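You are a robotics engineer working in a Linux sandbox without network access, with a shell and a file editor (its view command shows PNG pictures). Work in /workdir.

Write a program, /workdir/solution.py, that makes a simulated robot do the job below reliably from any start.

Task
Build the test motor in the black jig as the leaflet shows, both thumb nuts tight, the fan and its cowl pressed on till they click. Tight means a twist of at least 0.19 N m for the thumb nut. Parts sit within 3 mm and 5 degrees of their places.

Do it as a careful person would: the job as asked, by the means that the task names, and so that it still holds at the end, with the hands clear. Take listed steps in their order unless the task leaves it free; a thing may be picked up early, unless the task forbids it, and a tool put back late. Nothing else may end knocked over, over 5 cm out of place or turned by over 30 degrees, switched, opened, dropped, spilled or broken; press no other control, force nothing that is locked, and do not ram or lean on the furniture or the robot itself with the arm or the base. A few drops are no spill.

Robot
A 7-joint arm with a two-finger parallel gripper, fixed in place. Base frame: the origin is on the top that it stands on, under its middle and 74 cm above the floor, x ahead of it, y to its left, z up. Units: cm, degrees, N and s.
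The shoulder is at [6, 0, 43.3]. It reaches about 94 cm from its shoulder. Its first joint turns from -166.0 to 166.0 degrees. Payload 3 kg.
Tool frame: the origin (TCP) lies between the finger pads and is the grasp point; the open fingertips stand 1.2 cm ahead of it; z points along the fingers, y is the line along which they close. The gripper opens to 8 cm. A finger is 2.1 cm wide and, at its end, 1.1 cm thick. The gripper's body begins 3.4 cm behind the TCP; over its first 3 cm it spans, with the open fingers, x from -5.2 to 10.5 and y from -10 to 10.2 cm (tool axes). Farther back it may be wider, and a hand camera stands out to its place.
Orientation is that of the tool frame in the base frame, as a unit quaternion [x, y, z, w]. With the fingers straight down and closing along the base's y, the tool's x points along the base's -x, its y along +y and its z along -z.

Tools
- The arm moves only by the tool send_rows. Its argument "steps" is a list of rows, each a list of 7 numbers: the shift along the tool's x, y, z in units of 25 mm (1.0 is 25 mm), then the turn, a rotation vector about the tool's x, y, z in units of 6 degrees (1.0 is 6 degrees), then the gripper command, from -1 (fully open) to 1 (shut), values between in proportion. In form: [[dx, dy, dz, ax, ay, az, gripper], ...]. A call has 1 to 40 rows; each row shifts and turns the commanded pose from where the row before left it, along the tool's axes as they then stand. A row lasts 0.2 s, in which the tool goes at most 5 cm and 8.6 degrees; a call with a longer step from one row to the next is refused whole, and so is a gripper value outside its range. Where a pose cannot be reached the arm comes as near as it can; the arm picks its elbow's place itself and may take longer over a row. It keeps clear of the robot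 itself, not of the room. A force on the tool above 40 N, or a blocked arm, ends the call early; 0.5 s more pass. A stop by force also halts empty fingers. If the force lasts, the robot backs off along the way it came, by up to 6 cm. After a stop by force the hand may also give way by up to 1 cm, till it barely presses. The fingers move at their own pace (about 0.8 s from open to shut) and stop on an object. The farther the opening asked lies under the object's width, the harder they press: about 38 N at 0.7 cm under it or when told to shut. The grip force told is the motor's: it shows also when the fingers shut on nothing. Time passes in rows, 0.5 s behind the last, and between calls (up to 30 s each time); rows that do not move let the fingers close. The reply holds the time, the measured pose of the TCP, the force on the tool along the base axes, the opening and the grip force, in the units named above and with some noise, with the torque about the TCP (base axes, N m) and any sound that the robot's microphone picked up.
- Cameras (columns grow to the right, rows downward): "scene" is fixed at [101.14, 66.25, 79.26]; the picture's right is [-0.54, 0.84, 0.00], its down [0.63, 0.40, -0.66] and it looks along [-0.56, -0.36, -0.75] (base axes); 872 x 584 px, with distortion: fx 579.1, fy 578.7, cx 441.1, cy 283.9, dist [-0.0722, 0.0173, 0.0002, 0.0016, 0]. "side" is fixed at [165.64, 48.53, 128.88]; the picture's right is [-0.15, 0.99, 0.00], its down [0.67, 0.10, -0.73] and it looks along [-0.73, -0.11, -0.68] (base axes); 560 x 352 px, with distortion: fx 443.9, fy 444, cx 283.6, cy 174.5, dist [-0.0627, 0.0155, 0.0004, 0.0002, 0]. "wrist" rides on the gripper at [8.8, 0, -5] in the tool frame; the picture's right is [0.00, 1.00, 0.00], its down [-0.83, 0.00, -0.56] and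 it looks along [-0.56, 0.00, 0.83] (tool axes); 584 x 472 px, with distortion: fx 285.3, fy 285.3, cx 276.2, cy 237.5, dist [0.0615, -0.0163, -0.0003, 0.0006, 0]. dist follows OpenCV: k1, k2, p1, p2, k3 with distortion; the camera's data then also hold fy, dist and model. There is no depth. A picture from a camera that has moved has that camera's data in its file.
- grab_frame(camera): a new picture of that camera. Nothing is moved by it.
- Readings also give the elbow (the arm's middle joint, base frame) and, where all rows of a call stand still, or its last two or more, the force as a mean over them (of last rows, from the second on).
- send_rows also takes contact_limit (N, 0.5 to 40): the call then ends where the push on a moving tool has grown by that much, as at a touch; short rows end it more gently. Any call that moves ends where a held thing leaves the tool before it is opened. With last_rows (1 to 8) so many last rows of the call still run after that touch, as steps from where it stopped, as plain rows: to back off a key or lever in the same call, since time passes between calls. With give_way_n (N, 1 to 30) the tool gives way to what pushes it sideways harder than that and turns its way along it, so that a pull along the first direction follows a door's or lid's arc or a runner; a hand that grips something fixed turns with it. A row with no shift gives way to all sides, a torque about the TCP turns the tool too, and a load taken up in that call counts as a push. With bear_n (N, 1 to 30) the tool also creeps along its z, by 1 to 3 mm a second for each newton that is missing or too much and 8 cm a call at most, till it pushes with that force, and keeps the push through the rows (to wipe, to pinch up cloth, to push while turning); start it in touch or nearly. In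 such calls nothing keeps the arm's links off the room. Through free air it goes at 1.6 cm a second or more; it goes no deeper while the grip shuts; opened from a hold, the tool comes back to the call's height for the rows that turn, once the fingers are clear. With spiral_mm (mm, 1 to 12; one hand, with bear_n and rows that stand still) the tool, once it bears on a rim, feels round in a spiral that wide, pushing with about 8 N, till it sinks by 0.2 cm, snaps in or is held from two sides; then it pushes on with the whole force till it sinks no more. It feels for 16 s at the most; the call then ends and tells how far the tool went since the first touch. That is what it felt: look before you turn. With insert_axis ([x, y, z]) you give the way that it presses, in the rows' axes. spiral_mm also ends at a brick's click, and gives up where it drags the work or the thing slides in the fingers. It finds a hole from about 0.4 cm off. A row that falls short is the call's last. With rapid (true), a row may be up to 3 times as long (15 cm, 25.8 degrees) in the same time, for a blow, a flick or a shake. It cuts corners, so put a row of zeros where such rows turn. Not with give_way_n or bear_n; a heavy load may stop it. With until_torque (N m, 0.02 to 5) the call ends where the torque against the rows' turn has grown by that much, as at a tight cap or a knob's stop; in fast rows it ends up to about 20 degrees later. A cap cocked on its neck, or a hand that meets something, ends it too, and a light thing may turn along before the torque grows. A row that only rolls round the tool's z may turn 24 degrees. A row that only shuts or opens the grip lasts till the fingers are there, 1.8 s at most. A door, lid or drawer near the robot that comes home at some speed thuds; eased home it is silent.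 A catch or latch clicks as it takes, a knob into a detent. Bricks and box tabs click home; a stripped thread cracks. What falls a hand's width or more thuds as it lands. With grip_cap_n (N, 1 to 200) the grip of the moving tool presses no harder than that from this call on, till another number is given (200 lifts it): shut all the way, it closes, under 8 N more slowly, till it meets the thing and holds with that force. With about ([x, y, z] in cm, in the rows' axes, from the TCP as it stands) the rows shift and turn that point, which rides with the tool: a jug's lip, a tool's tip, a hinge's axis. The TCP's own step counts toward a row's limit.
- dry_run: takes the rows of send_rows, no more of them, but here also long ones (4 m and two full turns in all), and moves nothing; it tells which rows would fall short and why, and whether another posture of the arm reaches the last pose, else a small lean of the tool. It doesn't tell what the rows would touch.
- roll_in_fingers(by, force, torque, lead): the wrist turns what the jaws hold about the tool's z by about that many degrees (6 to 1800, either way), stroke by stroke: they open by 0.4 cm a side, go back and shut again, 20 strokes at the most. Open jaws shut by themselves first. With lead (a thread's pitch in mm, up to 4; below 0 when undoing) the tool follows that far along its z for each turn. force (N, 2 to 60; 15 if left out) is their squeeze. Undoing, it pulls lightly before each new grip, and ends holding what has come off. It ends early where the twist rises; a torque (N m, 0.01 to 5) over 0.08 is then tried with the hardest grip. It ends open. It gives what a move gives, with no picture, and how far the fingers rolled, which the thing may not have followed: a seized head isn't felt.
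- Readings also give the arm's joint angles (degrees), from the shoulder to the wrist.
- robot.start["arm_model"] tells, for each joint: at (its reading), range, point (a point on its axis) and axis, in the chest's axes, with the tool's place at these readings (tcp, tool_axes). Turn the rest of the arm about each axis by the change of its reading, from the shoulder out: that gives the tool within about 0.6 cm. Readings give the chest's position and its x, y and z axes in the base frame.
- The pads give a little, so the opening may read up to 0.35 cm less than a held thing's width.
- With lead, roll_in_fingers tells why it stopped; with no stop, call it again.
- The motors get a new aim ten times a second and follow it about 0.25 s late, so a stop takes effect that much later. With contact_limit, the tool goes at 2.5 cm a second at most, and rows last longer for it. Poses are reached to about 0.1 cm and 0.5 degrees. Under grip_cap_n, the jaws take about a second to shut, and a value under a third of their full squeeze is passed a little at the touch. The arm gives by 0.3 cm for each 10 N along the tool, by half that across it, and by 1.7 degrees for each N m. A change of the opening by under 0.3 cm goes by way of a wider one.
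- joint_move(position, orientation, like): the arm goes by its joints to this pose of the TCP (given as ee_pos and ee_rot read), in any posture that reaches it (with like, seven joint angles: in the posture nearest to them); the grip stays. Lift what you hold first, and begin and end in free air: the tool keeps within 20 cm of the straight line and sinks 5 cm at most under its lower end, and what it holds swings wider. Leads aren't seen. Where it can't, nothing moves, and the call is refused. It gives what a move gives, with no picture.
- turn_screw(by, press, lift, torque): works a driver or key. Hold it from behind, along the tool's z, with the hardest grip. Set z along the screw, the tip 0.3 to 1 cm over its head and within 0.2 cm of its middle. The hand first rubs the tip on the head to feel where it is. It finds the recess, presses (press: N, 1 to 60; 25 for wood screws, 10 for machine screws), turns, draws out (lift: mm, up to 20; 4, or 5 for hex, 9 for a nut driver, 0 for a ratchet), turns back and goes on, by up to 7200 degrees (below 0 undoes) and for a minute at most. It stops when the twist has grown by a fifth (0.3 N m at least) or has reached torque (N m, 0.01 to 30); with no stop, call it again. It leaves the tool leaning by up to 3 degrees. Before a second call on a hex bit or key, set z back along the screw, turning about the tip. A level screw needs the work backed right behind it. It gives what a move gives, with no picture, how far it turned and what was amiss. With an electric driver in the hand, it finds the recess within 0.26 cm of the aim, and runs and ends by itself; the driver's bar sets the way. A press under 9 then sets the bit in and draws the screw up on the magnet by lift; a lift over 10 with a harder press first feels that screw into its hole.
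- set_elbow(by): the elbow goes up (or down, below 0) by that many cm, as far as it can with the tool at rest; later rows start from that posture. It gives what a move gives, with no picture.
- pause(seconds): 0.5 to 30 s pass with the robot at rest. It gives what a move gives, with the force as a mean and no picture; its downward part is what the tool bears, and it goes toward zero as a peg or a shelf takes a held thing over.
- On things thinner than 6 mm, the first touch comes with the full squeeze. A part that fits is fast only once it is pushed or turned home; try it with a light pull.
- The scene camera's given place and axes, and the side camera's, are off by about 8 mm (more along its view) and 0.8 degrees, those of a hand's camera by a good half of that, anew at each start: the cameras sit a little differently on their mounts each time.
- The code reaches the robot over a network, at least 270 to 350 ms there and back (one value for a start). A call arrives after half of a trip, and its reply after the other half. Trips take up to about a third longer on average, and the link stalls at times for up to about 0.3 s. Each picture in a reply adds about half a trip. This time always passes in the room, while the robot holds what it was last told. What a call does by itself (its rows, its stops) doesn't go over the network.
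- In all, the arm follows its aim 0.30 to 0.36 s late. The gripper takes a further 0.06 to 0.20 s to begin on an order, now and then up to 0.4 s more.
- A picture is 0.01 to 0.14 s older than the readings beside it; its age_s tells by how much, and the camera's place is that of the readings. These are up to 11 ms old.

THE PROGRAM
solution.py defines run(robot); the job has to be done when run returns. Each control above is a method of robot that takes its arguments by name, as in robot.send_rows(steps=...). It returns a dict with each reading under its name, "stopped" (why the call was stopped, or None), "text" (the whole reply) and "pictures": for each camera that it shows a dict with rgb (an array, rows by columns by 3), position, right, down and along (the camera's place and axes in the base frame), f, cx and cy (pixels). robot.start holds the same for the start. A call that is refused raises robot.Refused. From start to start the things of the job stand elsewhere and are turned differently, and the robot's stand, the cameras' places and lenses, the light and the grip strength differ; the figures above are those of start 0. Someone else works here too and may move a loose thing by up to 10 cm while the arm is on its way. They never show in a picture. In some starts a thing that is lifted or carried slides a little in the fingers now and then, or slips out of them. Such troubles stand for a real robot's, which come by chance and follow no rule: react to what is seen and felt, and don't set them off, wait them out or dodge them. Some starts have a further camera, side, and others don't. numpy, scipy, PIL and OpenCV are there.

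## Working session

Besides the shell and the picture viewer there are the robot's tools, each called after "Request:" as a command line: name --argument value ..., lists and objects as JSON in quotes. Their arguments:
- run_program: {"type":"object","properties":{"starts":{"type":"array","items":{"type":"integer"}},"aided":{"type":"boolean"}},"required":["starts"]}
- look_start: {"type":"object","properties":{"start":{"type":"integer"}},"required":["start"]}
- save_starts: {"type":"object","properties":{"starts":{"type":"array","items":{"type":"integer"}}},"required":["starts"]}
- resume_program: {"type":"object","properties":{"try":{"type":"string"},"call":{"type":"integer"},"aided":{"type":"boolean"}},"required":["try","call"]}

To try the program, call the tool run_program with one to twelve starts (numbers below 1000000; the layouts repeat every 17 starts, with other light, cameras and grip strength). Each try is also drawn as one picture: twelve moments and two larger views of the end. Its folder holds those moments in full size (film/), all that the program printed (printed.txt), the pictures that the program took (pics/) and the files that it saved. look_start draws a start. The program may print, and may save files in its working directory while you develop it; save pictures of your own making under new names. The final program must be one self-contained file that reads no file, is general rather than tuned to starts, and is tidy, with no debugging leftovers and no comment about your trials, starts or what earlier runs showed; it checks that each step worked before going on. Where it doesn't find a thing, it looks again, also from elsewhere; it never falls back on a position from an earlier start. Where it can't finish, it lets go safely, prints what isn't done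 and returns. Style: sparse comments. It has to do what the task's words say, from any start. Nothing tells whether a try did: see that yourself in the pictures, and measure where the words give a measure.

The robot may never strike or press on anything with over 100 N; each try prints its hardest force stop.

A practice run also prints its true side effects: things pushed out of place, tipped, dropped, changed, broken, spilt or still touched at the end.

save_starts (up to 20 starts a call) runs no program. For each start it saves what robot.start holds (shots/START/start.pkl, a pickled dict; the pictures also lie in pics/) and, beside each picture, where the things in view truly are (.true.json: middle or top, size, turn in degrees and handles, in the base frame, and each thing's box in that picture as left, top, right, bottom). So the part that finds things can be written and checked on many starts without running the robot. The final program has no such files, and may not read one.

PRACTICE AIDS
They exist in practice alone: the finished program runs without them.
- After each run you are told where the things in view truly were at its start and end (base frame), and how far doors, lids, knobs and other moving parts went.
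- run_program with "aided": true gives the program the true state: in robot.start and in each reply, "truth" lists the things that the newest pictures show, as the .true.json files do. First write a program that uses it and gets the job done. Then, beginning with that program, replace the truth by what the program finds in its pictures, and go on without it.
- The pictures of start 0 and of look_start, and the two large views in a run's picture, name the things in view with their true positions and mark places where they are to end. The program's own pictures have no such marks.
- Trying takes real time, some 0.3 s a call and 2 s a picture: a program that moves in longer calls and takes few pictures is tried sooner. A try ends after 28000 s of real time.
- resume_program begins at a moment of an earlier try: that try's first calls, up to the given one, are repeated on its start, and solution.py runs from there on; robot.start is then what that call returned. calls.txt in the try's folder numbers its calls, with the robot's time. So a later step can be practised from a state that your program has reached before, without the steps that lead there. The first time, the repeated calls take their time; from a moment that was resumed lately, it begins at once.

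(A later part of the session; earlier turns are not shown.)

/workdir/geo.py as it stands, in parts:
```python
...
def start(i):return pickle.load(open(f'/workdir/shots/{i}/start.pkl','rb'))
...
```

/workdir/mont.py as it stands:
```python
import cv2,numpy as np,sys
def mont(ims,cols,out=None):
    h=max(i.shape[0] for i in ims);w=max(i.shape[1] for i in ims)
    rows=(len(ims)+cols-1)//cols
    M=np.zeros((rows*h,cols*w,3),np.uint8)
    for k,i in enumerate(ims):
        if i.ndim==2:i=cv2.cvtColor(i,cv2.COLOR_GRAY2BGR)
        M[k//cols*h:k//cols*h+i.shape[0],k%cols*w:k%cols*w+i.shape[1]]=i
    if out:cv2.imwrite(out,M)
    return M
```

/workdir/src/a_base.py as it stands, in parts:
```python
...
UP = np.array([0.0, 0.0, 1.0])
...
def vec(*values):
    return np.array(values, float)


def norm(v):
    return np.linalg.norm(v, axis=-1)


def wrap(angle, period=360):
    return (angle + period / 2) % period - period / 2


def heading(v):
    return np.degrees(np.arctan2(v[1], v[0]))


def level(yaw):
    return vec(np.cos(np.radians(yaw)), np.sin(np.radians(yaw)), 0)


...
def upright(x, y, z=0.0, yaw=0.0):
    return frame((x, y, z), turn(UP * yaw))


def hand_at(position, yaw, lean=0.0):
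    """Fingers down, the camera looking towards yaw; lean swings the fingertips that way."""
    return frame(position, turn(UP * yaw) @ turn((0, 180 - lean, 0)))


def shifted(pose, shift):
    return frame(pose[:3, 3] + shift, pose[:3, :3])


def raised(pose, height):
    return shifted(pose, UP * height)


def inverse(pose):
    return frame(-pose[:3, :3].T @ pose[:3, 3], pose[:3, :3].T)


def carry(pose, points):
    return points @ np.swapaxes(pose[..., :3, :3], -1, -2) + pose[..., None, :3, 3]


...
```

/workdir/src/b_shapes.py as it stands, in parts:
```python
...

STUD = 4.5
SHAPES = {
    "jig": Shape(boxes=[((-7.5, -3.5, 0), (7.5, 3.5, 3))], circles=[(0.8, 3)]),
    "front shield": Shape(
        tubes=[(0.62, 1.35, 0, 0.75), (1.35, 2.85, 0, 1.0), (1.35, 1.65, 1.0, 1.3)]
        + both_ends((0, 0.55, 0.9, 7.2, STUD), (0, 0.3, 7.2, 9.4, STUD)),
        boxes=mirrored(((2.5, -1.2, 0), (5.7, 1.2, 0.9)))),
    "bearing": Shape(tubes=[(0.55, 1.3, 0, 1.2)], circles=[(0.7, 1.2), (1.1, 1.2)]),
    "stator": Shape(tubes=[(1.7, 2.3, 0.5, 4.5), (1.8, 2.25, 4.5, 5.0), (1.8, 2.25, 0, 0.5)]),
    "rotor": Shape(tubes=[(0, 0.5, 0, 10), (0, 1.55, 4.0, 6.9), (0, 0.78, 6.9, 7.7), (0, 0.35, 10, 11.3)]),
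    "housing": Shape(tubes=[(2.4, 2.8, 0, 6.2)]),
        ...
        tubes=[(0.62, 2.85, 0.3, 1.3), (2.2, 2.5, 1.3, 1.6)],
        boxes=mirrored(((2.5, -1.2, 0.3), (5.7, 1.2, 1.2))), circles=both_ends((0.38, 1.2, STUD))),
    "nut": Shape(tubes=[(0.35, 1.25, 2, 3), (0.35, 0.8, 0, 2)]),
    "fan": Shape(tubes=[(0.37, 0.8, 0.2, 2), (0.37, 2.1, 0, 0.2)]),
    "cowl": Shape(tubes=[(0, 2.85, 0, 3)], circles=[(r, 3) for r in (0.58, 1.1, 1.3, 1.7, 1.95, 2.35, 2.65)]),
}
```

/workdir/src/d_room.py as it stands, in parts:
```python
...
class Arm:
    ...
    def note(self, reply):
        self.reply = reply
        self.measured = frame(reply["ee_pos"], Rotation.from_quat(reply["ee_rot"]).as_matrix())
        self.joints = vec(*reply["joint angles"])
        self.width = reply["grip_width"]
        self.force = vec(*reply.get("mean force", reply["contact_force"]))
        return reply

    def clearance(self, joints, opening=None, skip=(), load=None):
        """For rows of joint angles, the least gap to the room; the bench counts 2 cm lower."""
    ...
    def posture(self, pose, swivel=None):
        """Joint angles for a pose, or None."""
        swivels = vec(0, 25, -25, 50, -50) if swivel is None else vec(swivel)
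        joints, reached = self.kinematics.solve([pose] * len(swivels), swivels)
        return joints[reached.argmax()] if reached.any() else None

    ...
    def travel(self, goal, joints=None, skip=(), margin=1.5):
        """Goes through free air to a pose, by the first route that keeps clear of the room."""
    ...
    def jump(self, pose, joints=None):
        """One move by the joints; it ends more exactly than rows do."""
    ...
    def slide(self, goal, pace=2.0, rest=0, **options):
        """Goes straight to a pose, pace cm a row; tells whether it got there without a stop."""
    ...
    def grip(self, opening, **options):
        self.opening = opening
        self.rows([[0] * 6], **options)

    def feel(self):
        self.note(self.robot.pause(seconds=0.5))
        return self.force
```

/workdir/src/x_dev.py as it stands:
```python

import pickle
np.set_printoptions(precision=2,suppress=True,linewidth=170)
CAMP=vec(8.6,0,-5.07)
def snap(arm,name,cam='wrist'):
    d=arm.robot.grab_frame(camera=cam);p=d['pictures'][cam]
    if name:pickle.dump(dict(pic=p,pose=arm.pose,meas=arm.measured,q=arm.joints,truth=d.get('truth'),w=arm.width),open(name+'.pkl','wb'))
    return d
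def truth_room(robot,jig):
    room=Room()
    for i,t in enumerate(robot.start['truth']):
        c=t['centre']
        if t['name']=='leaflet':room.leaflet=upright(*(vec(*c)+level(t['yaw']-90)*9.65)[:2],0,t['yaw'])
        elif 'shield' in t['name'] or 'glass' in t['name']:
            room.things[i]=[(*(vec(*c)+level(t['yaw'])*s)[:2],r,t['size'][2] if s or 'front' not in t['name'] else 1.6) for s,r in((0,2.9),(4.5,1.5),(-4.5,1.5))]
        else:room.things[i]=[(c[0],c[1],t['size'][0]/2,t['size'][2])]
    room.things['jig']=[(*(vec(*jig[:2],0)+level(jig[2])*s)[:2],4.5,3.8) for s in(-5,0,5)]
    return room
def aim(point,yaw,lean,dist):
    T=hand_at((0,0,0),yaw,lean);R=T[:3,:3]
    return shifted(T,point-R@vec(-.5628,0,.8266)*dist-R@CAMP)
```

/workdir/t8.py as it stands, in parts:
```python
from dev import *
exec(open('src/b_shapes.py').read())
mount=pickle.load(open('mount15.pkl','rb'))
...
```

View /workdir/v/a.png

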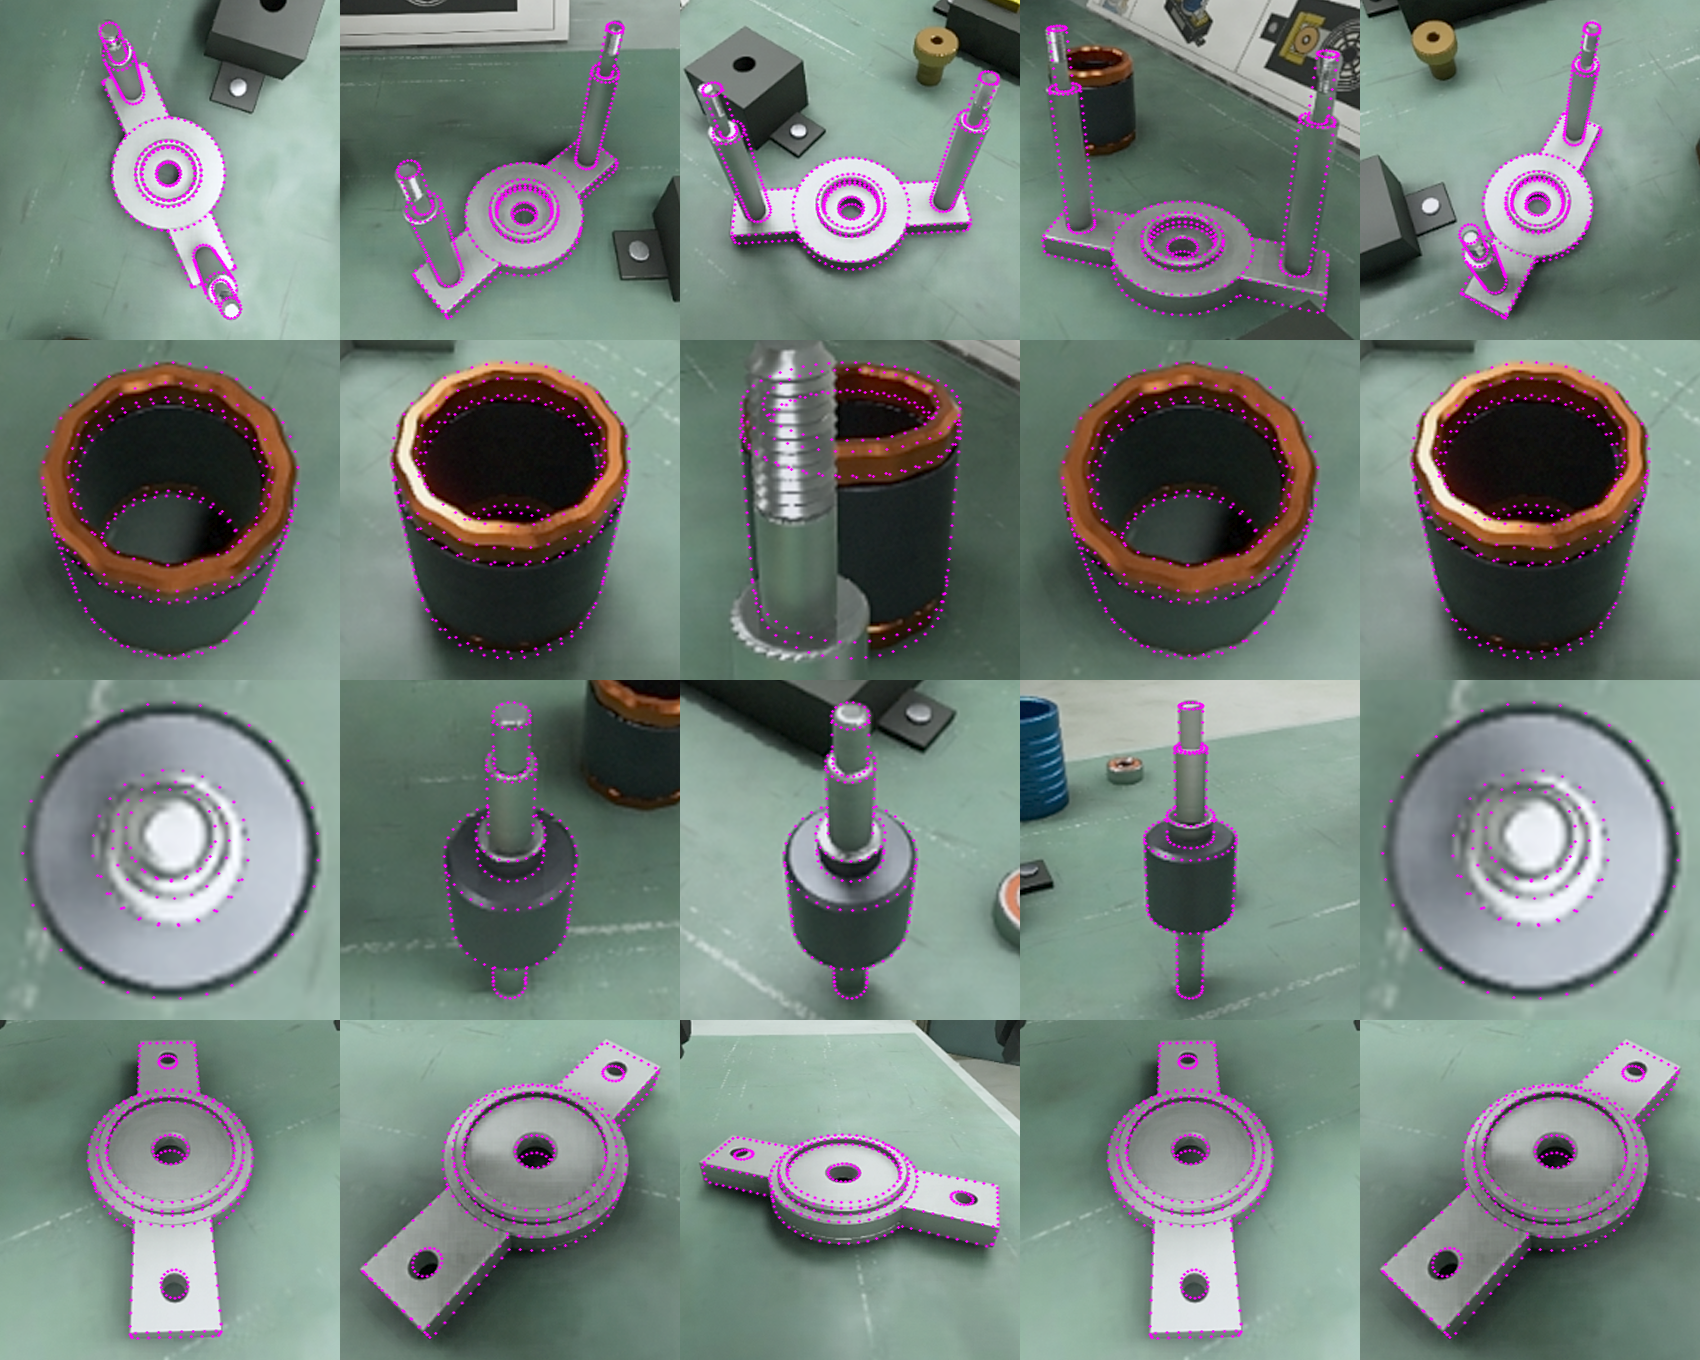

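```bash
cd /workdir; python3 - <<'E'
s=open('src/b_shapes.py').read()
s=s.replace('STUD = 4.5','STUD = 4.6').replace('(0.62, 1.35, 0, 0.75), (1.35, 2.85, 0, 1.0), (1.35, 1.65, 1.0, 1.3)','(0.62, 1.4, 0, 0.75), (1.38, 2.85, 0, 1.0), (1.38, 1.65, 1.0, 1.3)')
s=s.replace('(0, 0.55, 0.9, 7.2','(0, 0.55, 1.0, 7.2').replace('(5.7, 1.2, 0.9)','(5.7, 1.2, 1.0)').replace('(5.7, 1.2, 1.2)','(5.7, 1.2, 1.28)').replace('(0.38, 1.2, STUD)','(0.37, 1.28, STUD)')
s=s.replace('(0.55, 1.3, 0, 1.2)','(0.52, 1.3, 0, 1.2)').replace('(0.7, 1.2), (1.1, 1.2)','(0.72, 1.2), (1.08, 1.2)')
s=s.replace('(1.7, 2.3, 0.5, 4.5), (1.8, 2.25, 4.5, 5.0), (1.8, 2.25, 0, 0.5)','(1.72, 2.3, 0.65, 4.35), (1.78, 2.24, 4.35, 5.0), (1.78, 2.24, 0, 0.65)')
s=s.replace('(0, 1.55, 4.0, 6.9), (0, 0.78, 6.9, 7.7)','(0, 1.55, 4.0, 6.85), (0, 0.75, 3.2, 7.65)').replace('(0.58, 1.1, 1.3, 1.7, 1.95, 2.35, 2.65)','(0.66, 1.08, 1.33, 1.72, 1.96, 2.34, 2.66)').replace('(0.35, 1.25, 2, 3), (0.35, 0.8','(0.36, 1.25, 2.05, 3), (0.36, 0.8').replace('0.8, 0, 2)]),\n    "fan"','0.8, 0, 2.05)]),\n    "fan"')
open('src/b_shapes.py','w').write(s)
E
cat > main0.py <<'E'
def say(arm,tag):print(tag,'z',round(arm.measured[2,3],2),'cmd',round(arm.pose[2,3],2),'F',arm.force,'w',arm.width,arm.reply['gripper_force'],(arm.reply['stopped'] or '')[:60],[l for l in arm.reply['text'].split('\n') if not re.match('clock|ee_|contact_f|mean f|torque|grip|joint|elbow|chest|stopped',l)])
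def run(robot):
    J=upright(39.6,31.11,0,45.04)
    room=truth_room(robot,(39.6,31.1,45));room.leaflet=upright(8.6,42.3,0,46);room.things['block']=[(38,54,4,4)]
    arm=Arm(robot,room);arm.hub=vec(40,30,0)
    T0=robot.start['truth']
    def now(i):
        t=[t for t in snap(arm,None,'scene')['truth'] if t['name']==T0[i]['name']]
        return min(t,key=lambda t:norm(vec(*t['centre'])-T0[i]['centre']))
    def build(i,name,gx,gz,width,seat,enter,rel,sx=0,push=6):
        for k in range(3):
            t=now(i);P=upright(*t['centre'][:2],0,t['yaw']);c=carry(P,vec(gx,0,gz)[None])[0];az=heading(c-(6,0,0))
            yaws=[t['yaw']+rel+k*180 for k in(0,1)] if 'shield' in name else [az+k for k in(0,30,-30,60,-60,90,-90)]
            if name=='front shield':yaws=yaws[:1]
            yaws.sort(key=lambda y:abs(wrap(y-az)))
            for y in yaws:
                G=hand_at(c,y);q=arm.posture(G)
                if q is not None and arm.clearance(q[None],min(8,width+2),skip=(i,))[0]>1:break
            else:print('no grasp')
            arm.travel(raised(G,t['size'][2]-gz+3))
            if norm(vec(*now(i)['centre'])-t['centre'])<.15:break
        arm.grip(min(8,width+2));snap(arm,f'{i}_pre');arm.jump(G,q);arm.grip(0);say(arm,name+' gripped');snap(arm,f'{i}_grip')
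        H=inverse(G)@P;del room.things[i]
        arm.slide(raised(G,4));say(arm,' lifted');snap(arm,f'{i}_lift')
        arm.load=carry(H,SHAPES[name].lines[::4,:3])
        S=J@upright(sx,0,seat)
        if 'shield' in name:W=min([S@upright(0,0,0,a)@inverse(H) for a in(0,180)],key=lambda W:W[:3,0]@level(45))
        else:W=hand_at(S[:3,3]+UP*gz,45+rel)
        arm.travel(raised(W,16-seat if i else 5));arm.jump(raised(W,enter+.5));say(arm,' hover');snap(arm,f'{i}_hover');print('   ',now2(name,i))
        arm.slide(raised(W,-.4),pace=.3,contact_limit=push);say(arm,f' down (want {W[2,3]:.2f})');arm.feel();say(arm,' feel');snap(arm,f'{i}_down');print('   ',now2(name,i))
        arm.load=np.zeros((0,3));return W
    def now2(name,i):return [(t['centre'],t['yaw'],t['tilt'],t['foot_top_z']) for t in snap(arm,None,'scene')['truth'] if t['name']==T0[i]['name']]
    def leave(i,width,up):
        arm.grip(min(8,width+1.2));arm.slide(shifted(arm.pose,UP*(up-arm.pose[2,3])));say(arm,' left');snap(arm,f'{i}_left');print('   ',now2('',i))
        room.things['motor']=[(*(J[:3,3]+level(45)*s)[:2],r,14.3) for s,r in((0,3),(4.6,1.3),(-4.6,1.3))]
    build(0,'front shield',4.6,6.3,1.1,3,.8,-90);leave(0,1.1,18)
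    build(1,'bearing',0,1.82,2.6,3.75,.6,41);leave(1,2.6,18)
    build(2,'stator',0,4.6,4.6,4,1,41);leave(2,4.6,18)
    build(3,'rotor',0,9.6,1,1.75,3.2,41);leave(3,1,18)
    build(4,'bearing',0,1.7,2.6,9.4,3.7,41);leave(4,2.6,18)
    build(5,'housing',0,5.8,5.6,4,6.7,41);leave(5,5.6,18)
    build(6,'rear shield',0,1.6,5.7,9.9,3,0);leave(6,5.7,18)
    for i,sx in((7,4.6),(8,-4.6)):
        build(i,'nut',0,2.7,2.5,11.2,1.2,0,sx,push=4)
        for k in range(4):
            arm.note(robot.roll_in_fingers(by=1800,lead=1,torque=.25));arm.pose=arm.measured;say(arm,' roll');print('   ',now2('',i))
        leave(i,2.5,18)
    build(9,'fan',0,2.25,1.6,11.75,1.3,0,push=25);leave(9,1.6,18)
    build(10,'cowl',0,2.3,5.7,11.2,2.6,0,push=25);leave(10,5.7,20)
E
cat src/a_base.py src/b_see.py src/b_shapes.py src/c_kin.py src/d_room.py src/x_dev.py main0.py > solution.py
```

```text
(no output)
```

Request:
run_program --starts '[15]' --aided true

```text
start 15: the program crashed; ended at 49 s after 37 calls; force stops 1, the hardest at 40 N; side effects: tm front is still touched; picture: runs/009_start15/film.png
truly, at the start (base frame, cm): front end shield middle [30.2, 46.6, 4.7], turned 86.0 degrees; ball bearing middle [34.7, 11.0, 0.6], turned 113.0 degrees; wound stator middle [21.1, 39.4, 2.5], turned 100.0 degrees; motor rotor middle [23.1, 29.4, 5.7], turned 141.0 degrees; ball bearing middle [24.4, 23.2, 0.6], turned -169.0 degrees; housing ring middle [39.0, 17.1, 3.1], turned 39.0 degrees; rear end shield middle [65.7, 48.6, 0.8], turned -69.0 degrees; thumb nut middle [39.2, 40.5, 1.5], turned 4.0 degrees; thumb nut middle [55.6, 59.5, 1.5], turned -130.0 degrees; cooling fan middle [49.0, 58.1, 1.0], turned -125.0 degrees; fan cowl middle [39.8, 62.6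, 1.5], turned 107.0 degrees
truly, at the end (base frame, cm): front end shield middle [39.6, 31.1, 7.7], turned 46.0 degrees; ball bearing middle [34.7, 11.0, 0.6], turned 113.0 degrees; wound stator middle [21.1, 39.4, 2.5], turned 100.0 degrees; motor rotor middle [23.1, 29.4, 5.7], turned 141.0 degrees; ball bearing middle [24.4, 23.2, 0.6], turned -169.0 degrees; housing ring middle [38.9, 17.0, 3.1], turned 39.0 degrees; rear end shield middle [65.7, 48.6, 0.8], turned -69.0 degrees; thumb nut middle [39.2, 40.5, 1.5], turned 4.0 degrees; thumb nut middle [55.6, 59.5, 1.5], turned -130.0 degrees; cooling fan middle [49.0, 58.1, 1.0], turned -125.0 degrees; fan cowl middle [39.8, 62.6, 1.5], turned 107.0 degrees; leaflet middle [2.0, 49.7, 13.3], turned 46.0 degrees
front shield gripped z 6.22 cmd 6.3 F [ 0.06  0.01 -0.06] w 1.01 40.0  []
 lifted z 10.16 cmd 10.3 F [ 0.2 -0.1 -1.4] w 1.01 40.2  []
 hover z 10.54 cmd 10.6 F [-0.7  0.4 -1.9] w 1.01 39.9  []
    [([39.6, 31.1, 9.0], 45.0, 0, [4.3, 13.7])]
 down (want 9.30) z 9.26 cmd 9.26 F [-0.9 -0.4 -1.8] w 1.01 40.3 stopped in row 6: the force on the tool changed by as much a []
 feel z 9.22 cmd 9.26 F [ 0.3  -0.02 -1.68] w 1.01 40.4  []
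    [([39.5, 31.1, 7.7], 45.0, 0, [3.0, 12.4])]
 left z 17.92 cmd 18.0 F [0.1 0.  0.4] w 2.34 0.2  []
    [([39.5, 31.1, 7.7], 45.0, 0, [3.0, 12.4])]
no grasp
bearing gripped z 3.0 cmd 1.82 F [-3.98 -1.79 31.5 ] w 0.0 27.8  []
 lifted z 5.76 cmd 5.82 F [-0.5 -0.4  0.6] w 0.0 27.9  []
Traceback (most recent call last):
  File "solution.py", line 524, in run
    build(1,'bearing',0,1.82,2.6,3.75,.6,41);leave(1,2.6,18)
    ~~~~~^^^^^^^^^^^^^^^^^^^^^^^^^^^^^^^^^^^
  File "solution.py", line 516, in build
    arm.travel(raised(W,16-seat if i else 5));arm.jump(raised(W,enter+.5));say(arm,' hover');snap(arm,f'{i}_hover');print('   ',now2(name,i))
                                              ~~~~~~~~^^^^^^^^^^^^^^^^^^^^
  File "solution.py", line 440, in jump
    raise Failed(f"a move was stopped: {self.reply['stopped']}")
<run_path>.Failed: a move was stopped: the force on the tool passed its limit at 40 N (the readings are from after the stop); the commanded pose is now the measured one
```

```bash
cd /workdir && ls && wc -l src/* main0.py dev.py
```

```text
armstart.pkl
dev.py
fit0.py
geo.py
lib0.py
main0.py
mont.py
mount15.pkl
pics
runs
shots
solution.py
src
start0
t1.py
t2.py
t3.py
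t4.py
t5.py
t6.py
t7.py
t8.py
v
   76 src/a_base.py
  131 src/b_see.py
   29 src/b_shapes.py
   82 src/c_kin.py
  148 src/d_room.py
   21 src/x_dev.py
   49 main0.py
   21 dev.py
  557 total
```

```bash
cd /workdir && cat src/a_base.py src/b_see.py src/b_shapes.py
```

```text
"""Builds the test motor in its jig, in the order of the leaflet. Units: cm, degrees, N."""
import re

import cv2
import numpy as np
from scipy.optimize import least_squares
from scipy.spatial.transform import Rotation

UP = np.array([0.0, 0.0, 1.0])


class Failed(Exception):
    """A step that did not work."""


def vec(*values):
    return np.array(values, float)


def norm(v):
    return np.linalg.norm(v, axis=-1)


def wrap(angle, period=360):
    return (angle + period / 2) % period - period / 2


def heading(v):
    return np.degrees(np.arctan2(v[1], v[0]))


def level(yaw):
    return vec(np.cos(np.radians(yaw)), np.sin(np.radians(yaw)), 0)


def turn(rotvec):
    return Rotation.from_rotvec(rotvec, degrees=True).as_matrix()


def rotvec(matrix):
    return Rotation.from_matrix(matrix).as_rotvec(degrees=True)


def frame(position=(0, 0, 0), rotation=np.eye(3)):
    pose = np.eye(4)
    pose[:3, :3], pose[:3, 3] = rotation, position
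    return pose


def upright(x, y, z=0.0, yaw=0.0):
    return frame((x, y, z), turn(UP * yaw))


def hand_at(position, yaw, lean=0.0):
    """Fingers down, the camera looking towards yaw; lean swings the fingertips that way."""
    return frame(position, turn(UP * yaw) @ turn((0, 180 - lean, 0)))


def shifted(pose, shift):
    return frame(pose[:3, 3] + shift, pose[:3, :3])


def raised(pose, height):
    return shifted(pose, UP * height)


def inverse(pose):
    return frame(-pose[:3, :3].T @ pose[:3, 3], pose[:3, :3].T)


def carry(pose, points):
    return points @ np.swapaxes(pose[..., :3, :3], -1, -2) + pose[..., None, :3, 3]


def tilt_of(pose):
    return np.degrees(np.arccos(np.clip(pose[2, 2], -1, 1)))


# ---------------------------------------------------------------- pictures

class View:
    """A picture with the pose of its camera (x right, y down, z ahead)."""

    def __init__(self, picture):
        self.rgb = np.ascontiguousarray(picture["rgb"])
        self.smooth = cv2.GaussianBlur(self.rgb.astype(np.float32), (0, 0), 0.6)
        axes = np.array([picture["right"], picture["down"], picture["along"]], float).T
        self.pose = frame(picture["position"], turn(rotvec(axes)))
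        self.focal = vec(picture["f"], picture.get("fy", picture["f"]))
        self.centre = vec(picture["cx"], picture["cy"])
        self.dist = vec(*picture.get("dist", [0] * 5))
        self.size = vec(*self.rgb.shape[1::-1])
        self.free = np.full(self.rgb.shape[:2], 255, np.uint8)
        self.hand = None

    @property
    def eye(self):
        return self.pose[:3, 3]

    def project(self, points, pose=None):
        pose = self.pose if pose is None else pose
        local = (points - pose[:3, 3]) @ pose[:3, :3]
        x, y = np.moveaxis(np.clip(local[..., :2] / np.maximum(local[..., 2:], 1e-3), -1.7, 1.7), -1, 0)
        k1, k2, p1, p2, k3 = self.dist
        r = x * x + y * y
        bend = 1 + r * (k1 + r * (k2 + r * k3))
        return np.stack([x * bend + 2 * p1 * x * y + p2 * (r + 2 * x * x),
                         y * bend + 2 * p2 * x * y + p1 * (r + 2 * y * y)], -1) * self.focal + self.centre

    def rays(self, pixels):
        lens = vec((self.focal[0], 0, self.centre[0]), (0, self.focal[1], self.centre[1]), (0, 0, 1))
        flat = cv2.undistortPoints(np.array(pixels, float).reshape(-1, 1, 2), lens, self.dist)[:, 0]
        return np.c_[flat, np.ones(len(flat))] @ self.pose[:3, :3].T

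    def on_level(self, pixels, height):
        rays = self.rays(pixels)
        return self.eye + rays * (height - self.eye[2]) / rays[:, 2:]

    def shows(self, pixels):
        column, row = np.moveaxis(np.clip(pixels, 0, self.size - 1).astype(int), -1, 0)
        return ((pixels > 3) & (pixels < self.size - 4)).all(-1) & (self.free[row, column] > 0)

    def sample(self, pixels, image=None):
        image = self.smooth if image is None else image
        grid = pixels.reshape(pixels.shape[0], -1, 2).astype(np.float32)
        values = cv2.remap(image, grid, None, cv2.INTER_LINEAR, borderMode=cv2.BORDER_REPLICATE)
        return values.reshape(*pixels.shape[:-1], -1)

    def edges_near(self, points, tangents, reach):
        """The strongest edge across each point within reach pixels: place, normal and contrast."""
        pixels = self.project(points)
        along = self.project(points + 0.01 * tangents) - pixels
        along /= norm(along)[:, None] + 1e-9
        across = along[:, ::-1] * (-1, 1)
        steps = np.arange(-reach - 0.75, reach + 0.8, 0.25)
        line = pixels[:, None] + steps[:, None] * across[:, None]
        colours = sum(self.sample(line + k * along[:, None]) for k in (-1, 0, 1)) / 3
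        slope = norm(colours[:, 4:] - colours[:, :-4])
        left, middle, right = slope[:, :-2], slope[:, 1:-1], slope[:, 2:]
        steps = steps[3:-3]
        merit = middle * ((middle >= left) & (middle > right)) * np.exp(-0.85 * (steps / reach) ** 2)
        pick = np.arange(len(points)), merit.argmax(1)
        bend = np.minimum(left[pick] - 2 * middle[pick] + right[pick], -1e-6)
        offset = steps[pick[1]] + 0.25 * np.clip(0.5 * (left[pick] - right[pick]) / bend, -1, 1)
        contrast = middle[pick] * (merit[pick] > 0) * self.shows(pixels)
        return pixels + offset[:, None] * across, across, contrast


# ---------------------------------------------------------------- shapes

class Shape:
    """Tubes (inner and outer radius, foot, top, x), boxes (two corners) and drawn circles (radius, z, x)."""

    def __init__(self, tubes=(), boxes=(), circles=()):
        self.tubes = np.array([(*tube, 0)[:5] for tube in tubes], float).reshape(-1, 5)
        self.boxes = np.array(boxes, float).reshape(-1, 2, 3)
        circles = [(*circle, 0)[:3] for circle in circles]
        for inner, outer, foot, top, x in self.tubes:
            circles += [(r, z, x) for r in (inner, outer) for z in (foot, top) if r > 0]
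        lines = []
        for radius, z, x in circles:
            angle = np.linspace(0, 2 * np.pi, int(14 + 14 * radius), endpoint=False)
            cos, sin = np.cos(angle), np.sin(angle)
            lines.append(np.c_[x + radius * cos, radius * sin, 0 * cos + z, -sin, cos, 0 * cos])
        for corners in self.boxes:
            for axis in range(3):
                for side in range(4):
                    start = corners[np.insert([side % 2, side // 2], axis, 0), range(3)]
                    lines.append(self.line(start, np.eye(3)[axis], corners[1, axis] - corners[0, axis]))
        self.lines = np.vstack(lines)
        self.radius = norm(self.lines[:, :2]).max()
        self.height = self.lines[:, 2].max()

    @staticmethod
    def line(start, direction, length):
        count = int(length / 0.3)
        steps = (np.arange(count) + 0.5) * length / max(count, 1)
        return np.c_[start + steps[:, None] * direction, np.tile(direction, (count, 1))]

    def blocks(self, eye, points, skin=0.03):
        """Which points it hides from the eye, both in its own frame."""
        ray = points - eye
        ray[abs(ray) < 1e-9] = 1e-9
        hidden = np.zeros(len(points), bool)
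        for inner, outer, foot, top, x in self.tubes:
            ends = (vec(foot - skin / 3, top - skin)[:, None] - eye[2]) / ray[:, 2]
            first, last = np.clip(ends.min(0), 0, 1), np.clip(ends.max(0), 0, 1)
            start, flat = eye[:2] - (x, 0), ray[:, :2]
            nearest = np.clip(-flat @ start / (flat ** 2).sum(1), first, last)
            radii = norm(start + np.array([nearest, first, last])[..., None] * flat)
            hidden |= (last > first) & (radii[0] < outer - skin) & (radii[1:].max(0) > inner + skin * (inner > 0))
        for low, high in self.boxes:
            ends = (np.array([low + skin, high - skin])[:, None] - eye) / ray
            hidden |= np.maximum(ends.min(0).max(1), 0) < np.minimum(ends.max(0).min(1), 1)
        return hidden

    def outline(self, eye):
        """Points and tangents of the edges that the eye sees, in its own frame."""
        lines = [self.lines]
        for _, outer, foot, top, x in self.tubes:
            towards = eye - (x, 0, 0)
            if norm(towards[:2]) > outer + 0.5:
                spread = np.degrees(np.arccos(outer / norm(towards[:2])))
                lines += [self.line(level(heading(towards) + side * spread) * outer + (x, 0, foot), UP, top - foot)
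                          for side in (-1, 1)]
        lines = np.vstack(lines)
        return lines[~self.blocks(eye, lines[:, :3])]


def both_ends(*items):
    return [(*item[:-1], side * item[-1]) for item in items for side in (-1, 1)]


def mirrored(*boxes):
    return [np.sort(np.array(box) * (sx, sy, 1), 0) for box in boxes for sx in (-1, 1)
            for sy in ((-1, 1) if box[0][1] > 0 else (1,))]


STUD = 4.6
SHAPES = {
    "jig": Shape(boxes=[((-7.5, -3.5, 0), (7.5, 3.5, 3))], circles=[(0.8, 3)]),
    "front shield": Shape(
        tubes=[(0.62, 1.4, 0, 0.75), (1.38, 2.85, 0, 1.0), (1.38, 1.65, 1.0, 1.3)]
        + both_ends((0, 0.55, 1.0, 7.2, STUD), (0, 0.3, 7.2, 9.4, STUD)),
        boxes=mirrored(((2.5, -1.2, 0), (5.7, 1.2, 1.0)))),
    "bearing": Shape(tubes=[(0.52, 1.3, 0, 1.2)], circles=[(0.72, 1.2), (1.08, 1.2)]),
    "stator": Shape(tubes=[(1.72, 2.3, 0.65, 4.35), (1.78, 2.24, 4.35, 5.0), (1.78, 2.24, 0, 0.65)]),
    "rotor": Shape(tubes=[(0, 0.5, 0, 10), (0, 1.55, 4.0, 6.85), (0, 0.75, 3.2, 7.65), (0, 0.35, 10, 11.3)]),
    "housing": Shape(tubes=[(2.4, 2.8, 0, 6.2)]),
    "rear shield": Shape(
        tubes=[(0.62, 2.85, 0.3, 1.3), (2.2, 2.5, 1.3, 1.6)],
        boxes=mirrored(((2.5, -1.2, 0.3), (5.7, 1.2, 1.28))), circles=both_ends((0.37, 1.28, STUD))),
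    "nut": Shape(tubes=[(0.36, 1.25, 2.05, 3), (0.36, 0.8, 0, 2.05)]),
    "fan": Shape(tubes=[(0.37, 0.8, 0.2, 2), (0.37, 2.1, 0, 0.2)]),
    "cowl": Shape(tubes=[(0, 2.85, 0, 3)], circles=[(r, 3) for r in (0.66, 1.08, 1.33, 1.72, 1.96, 2.34, 2.66)]),
}
```

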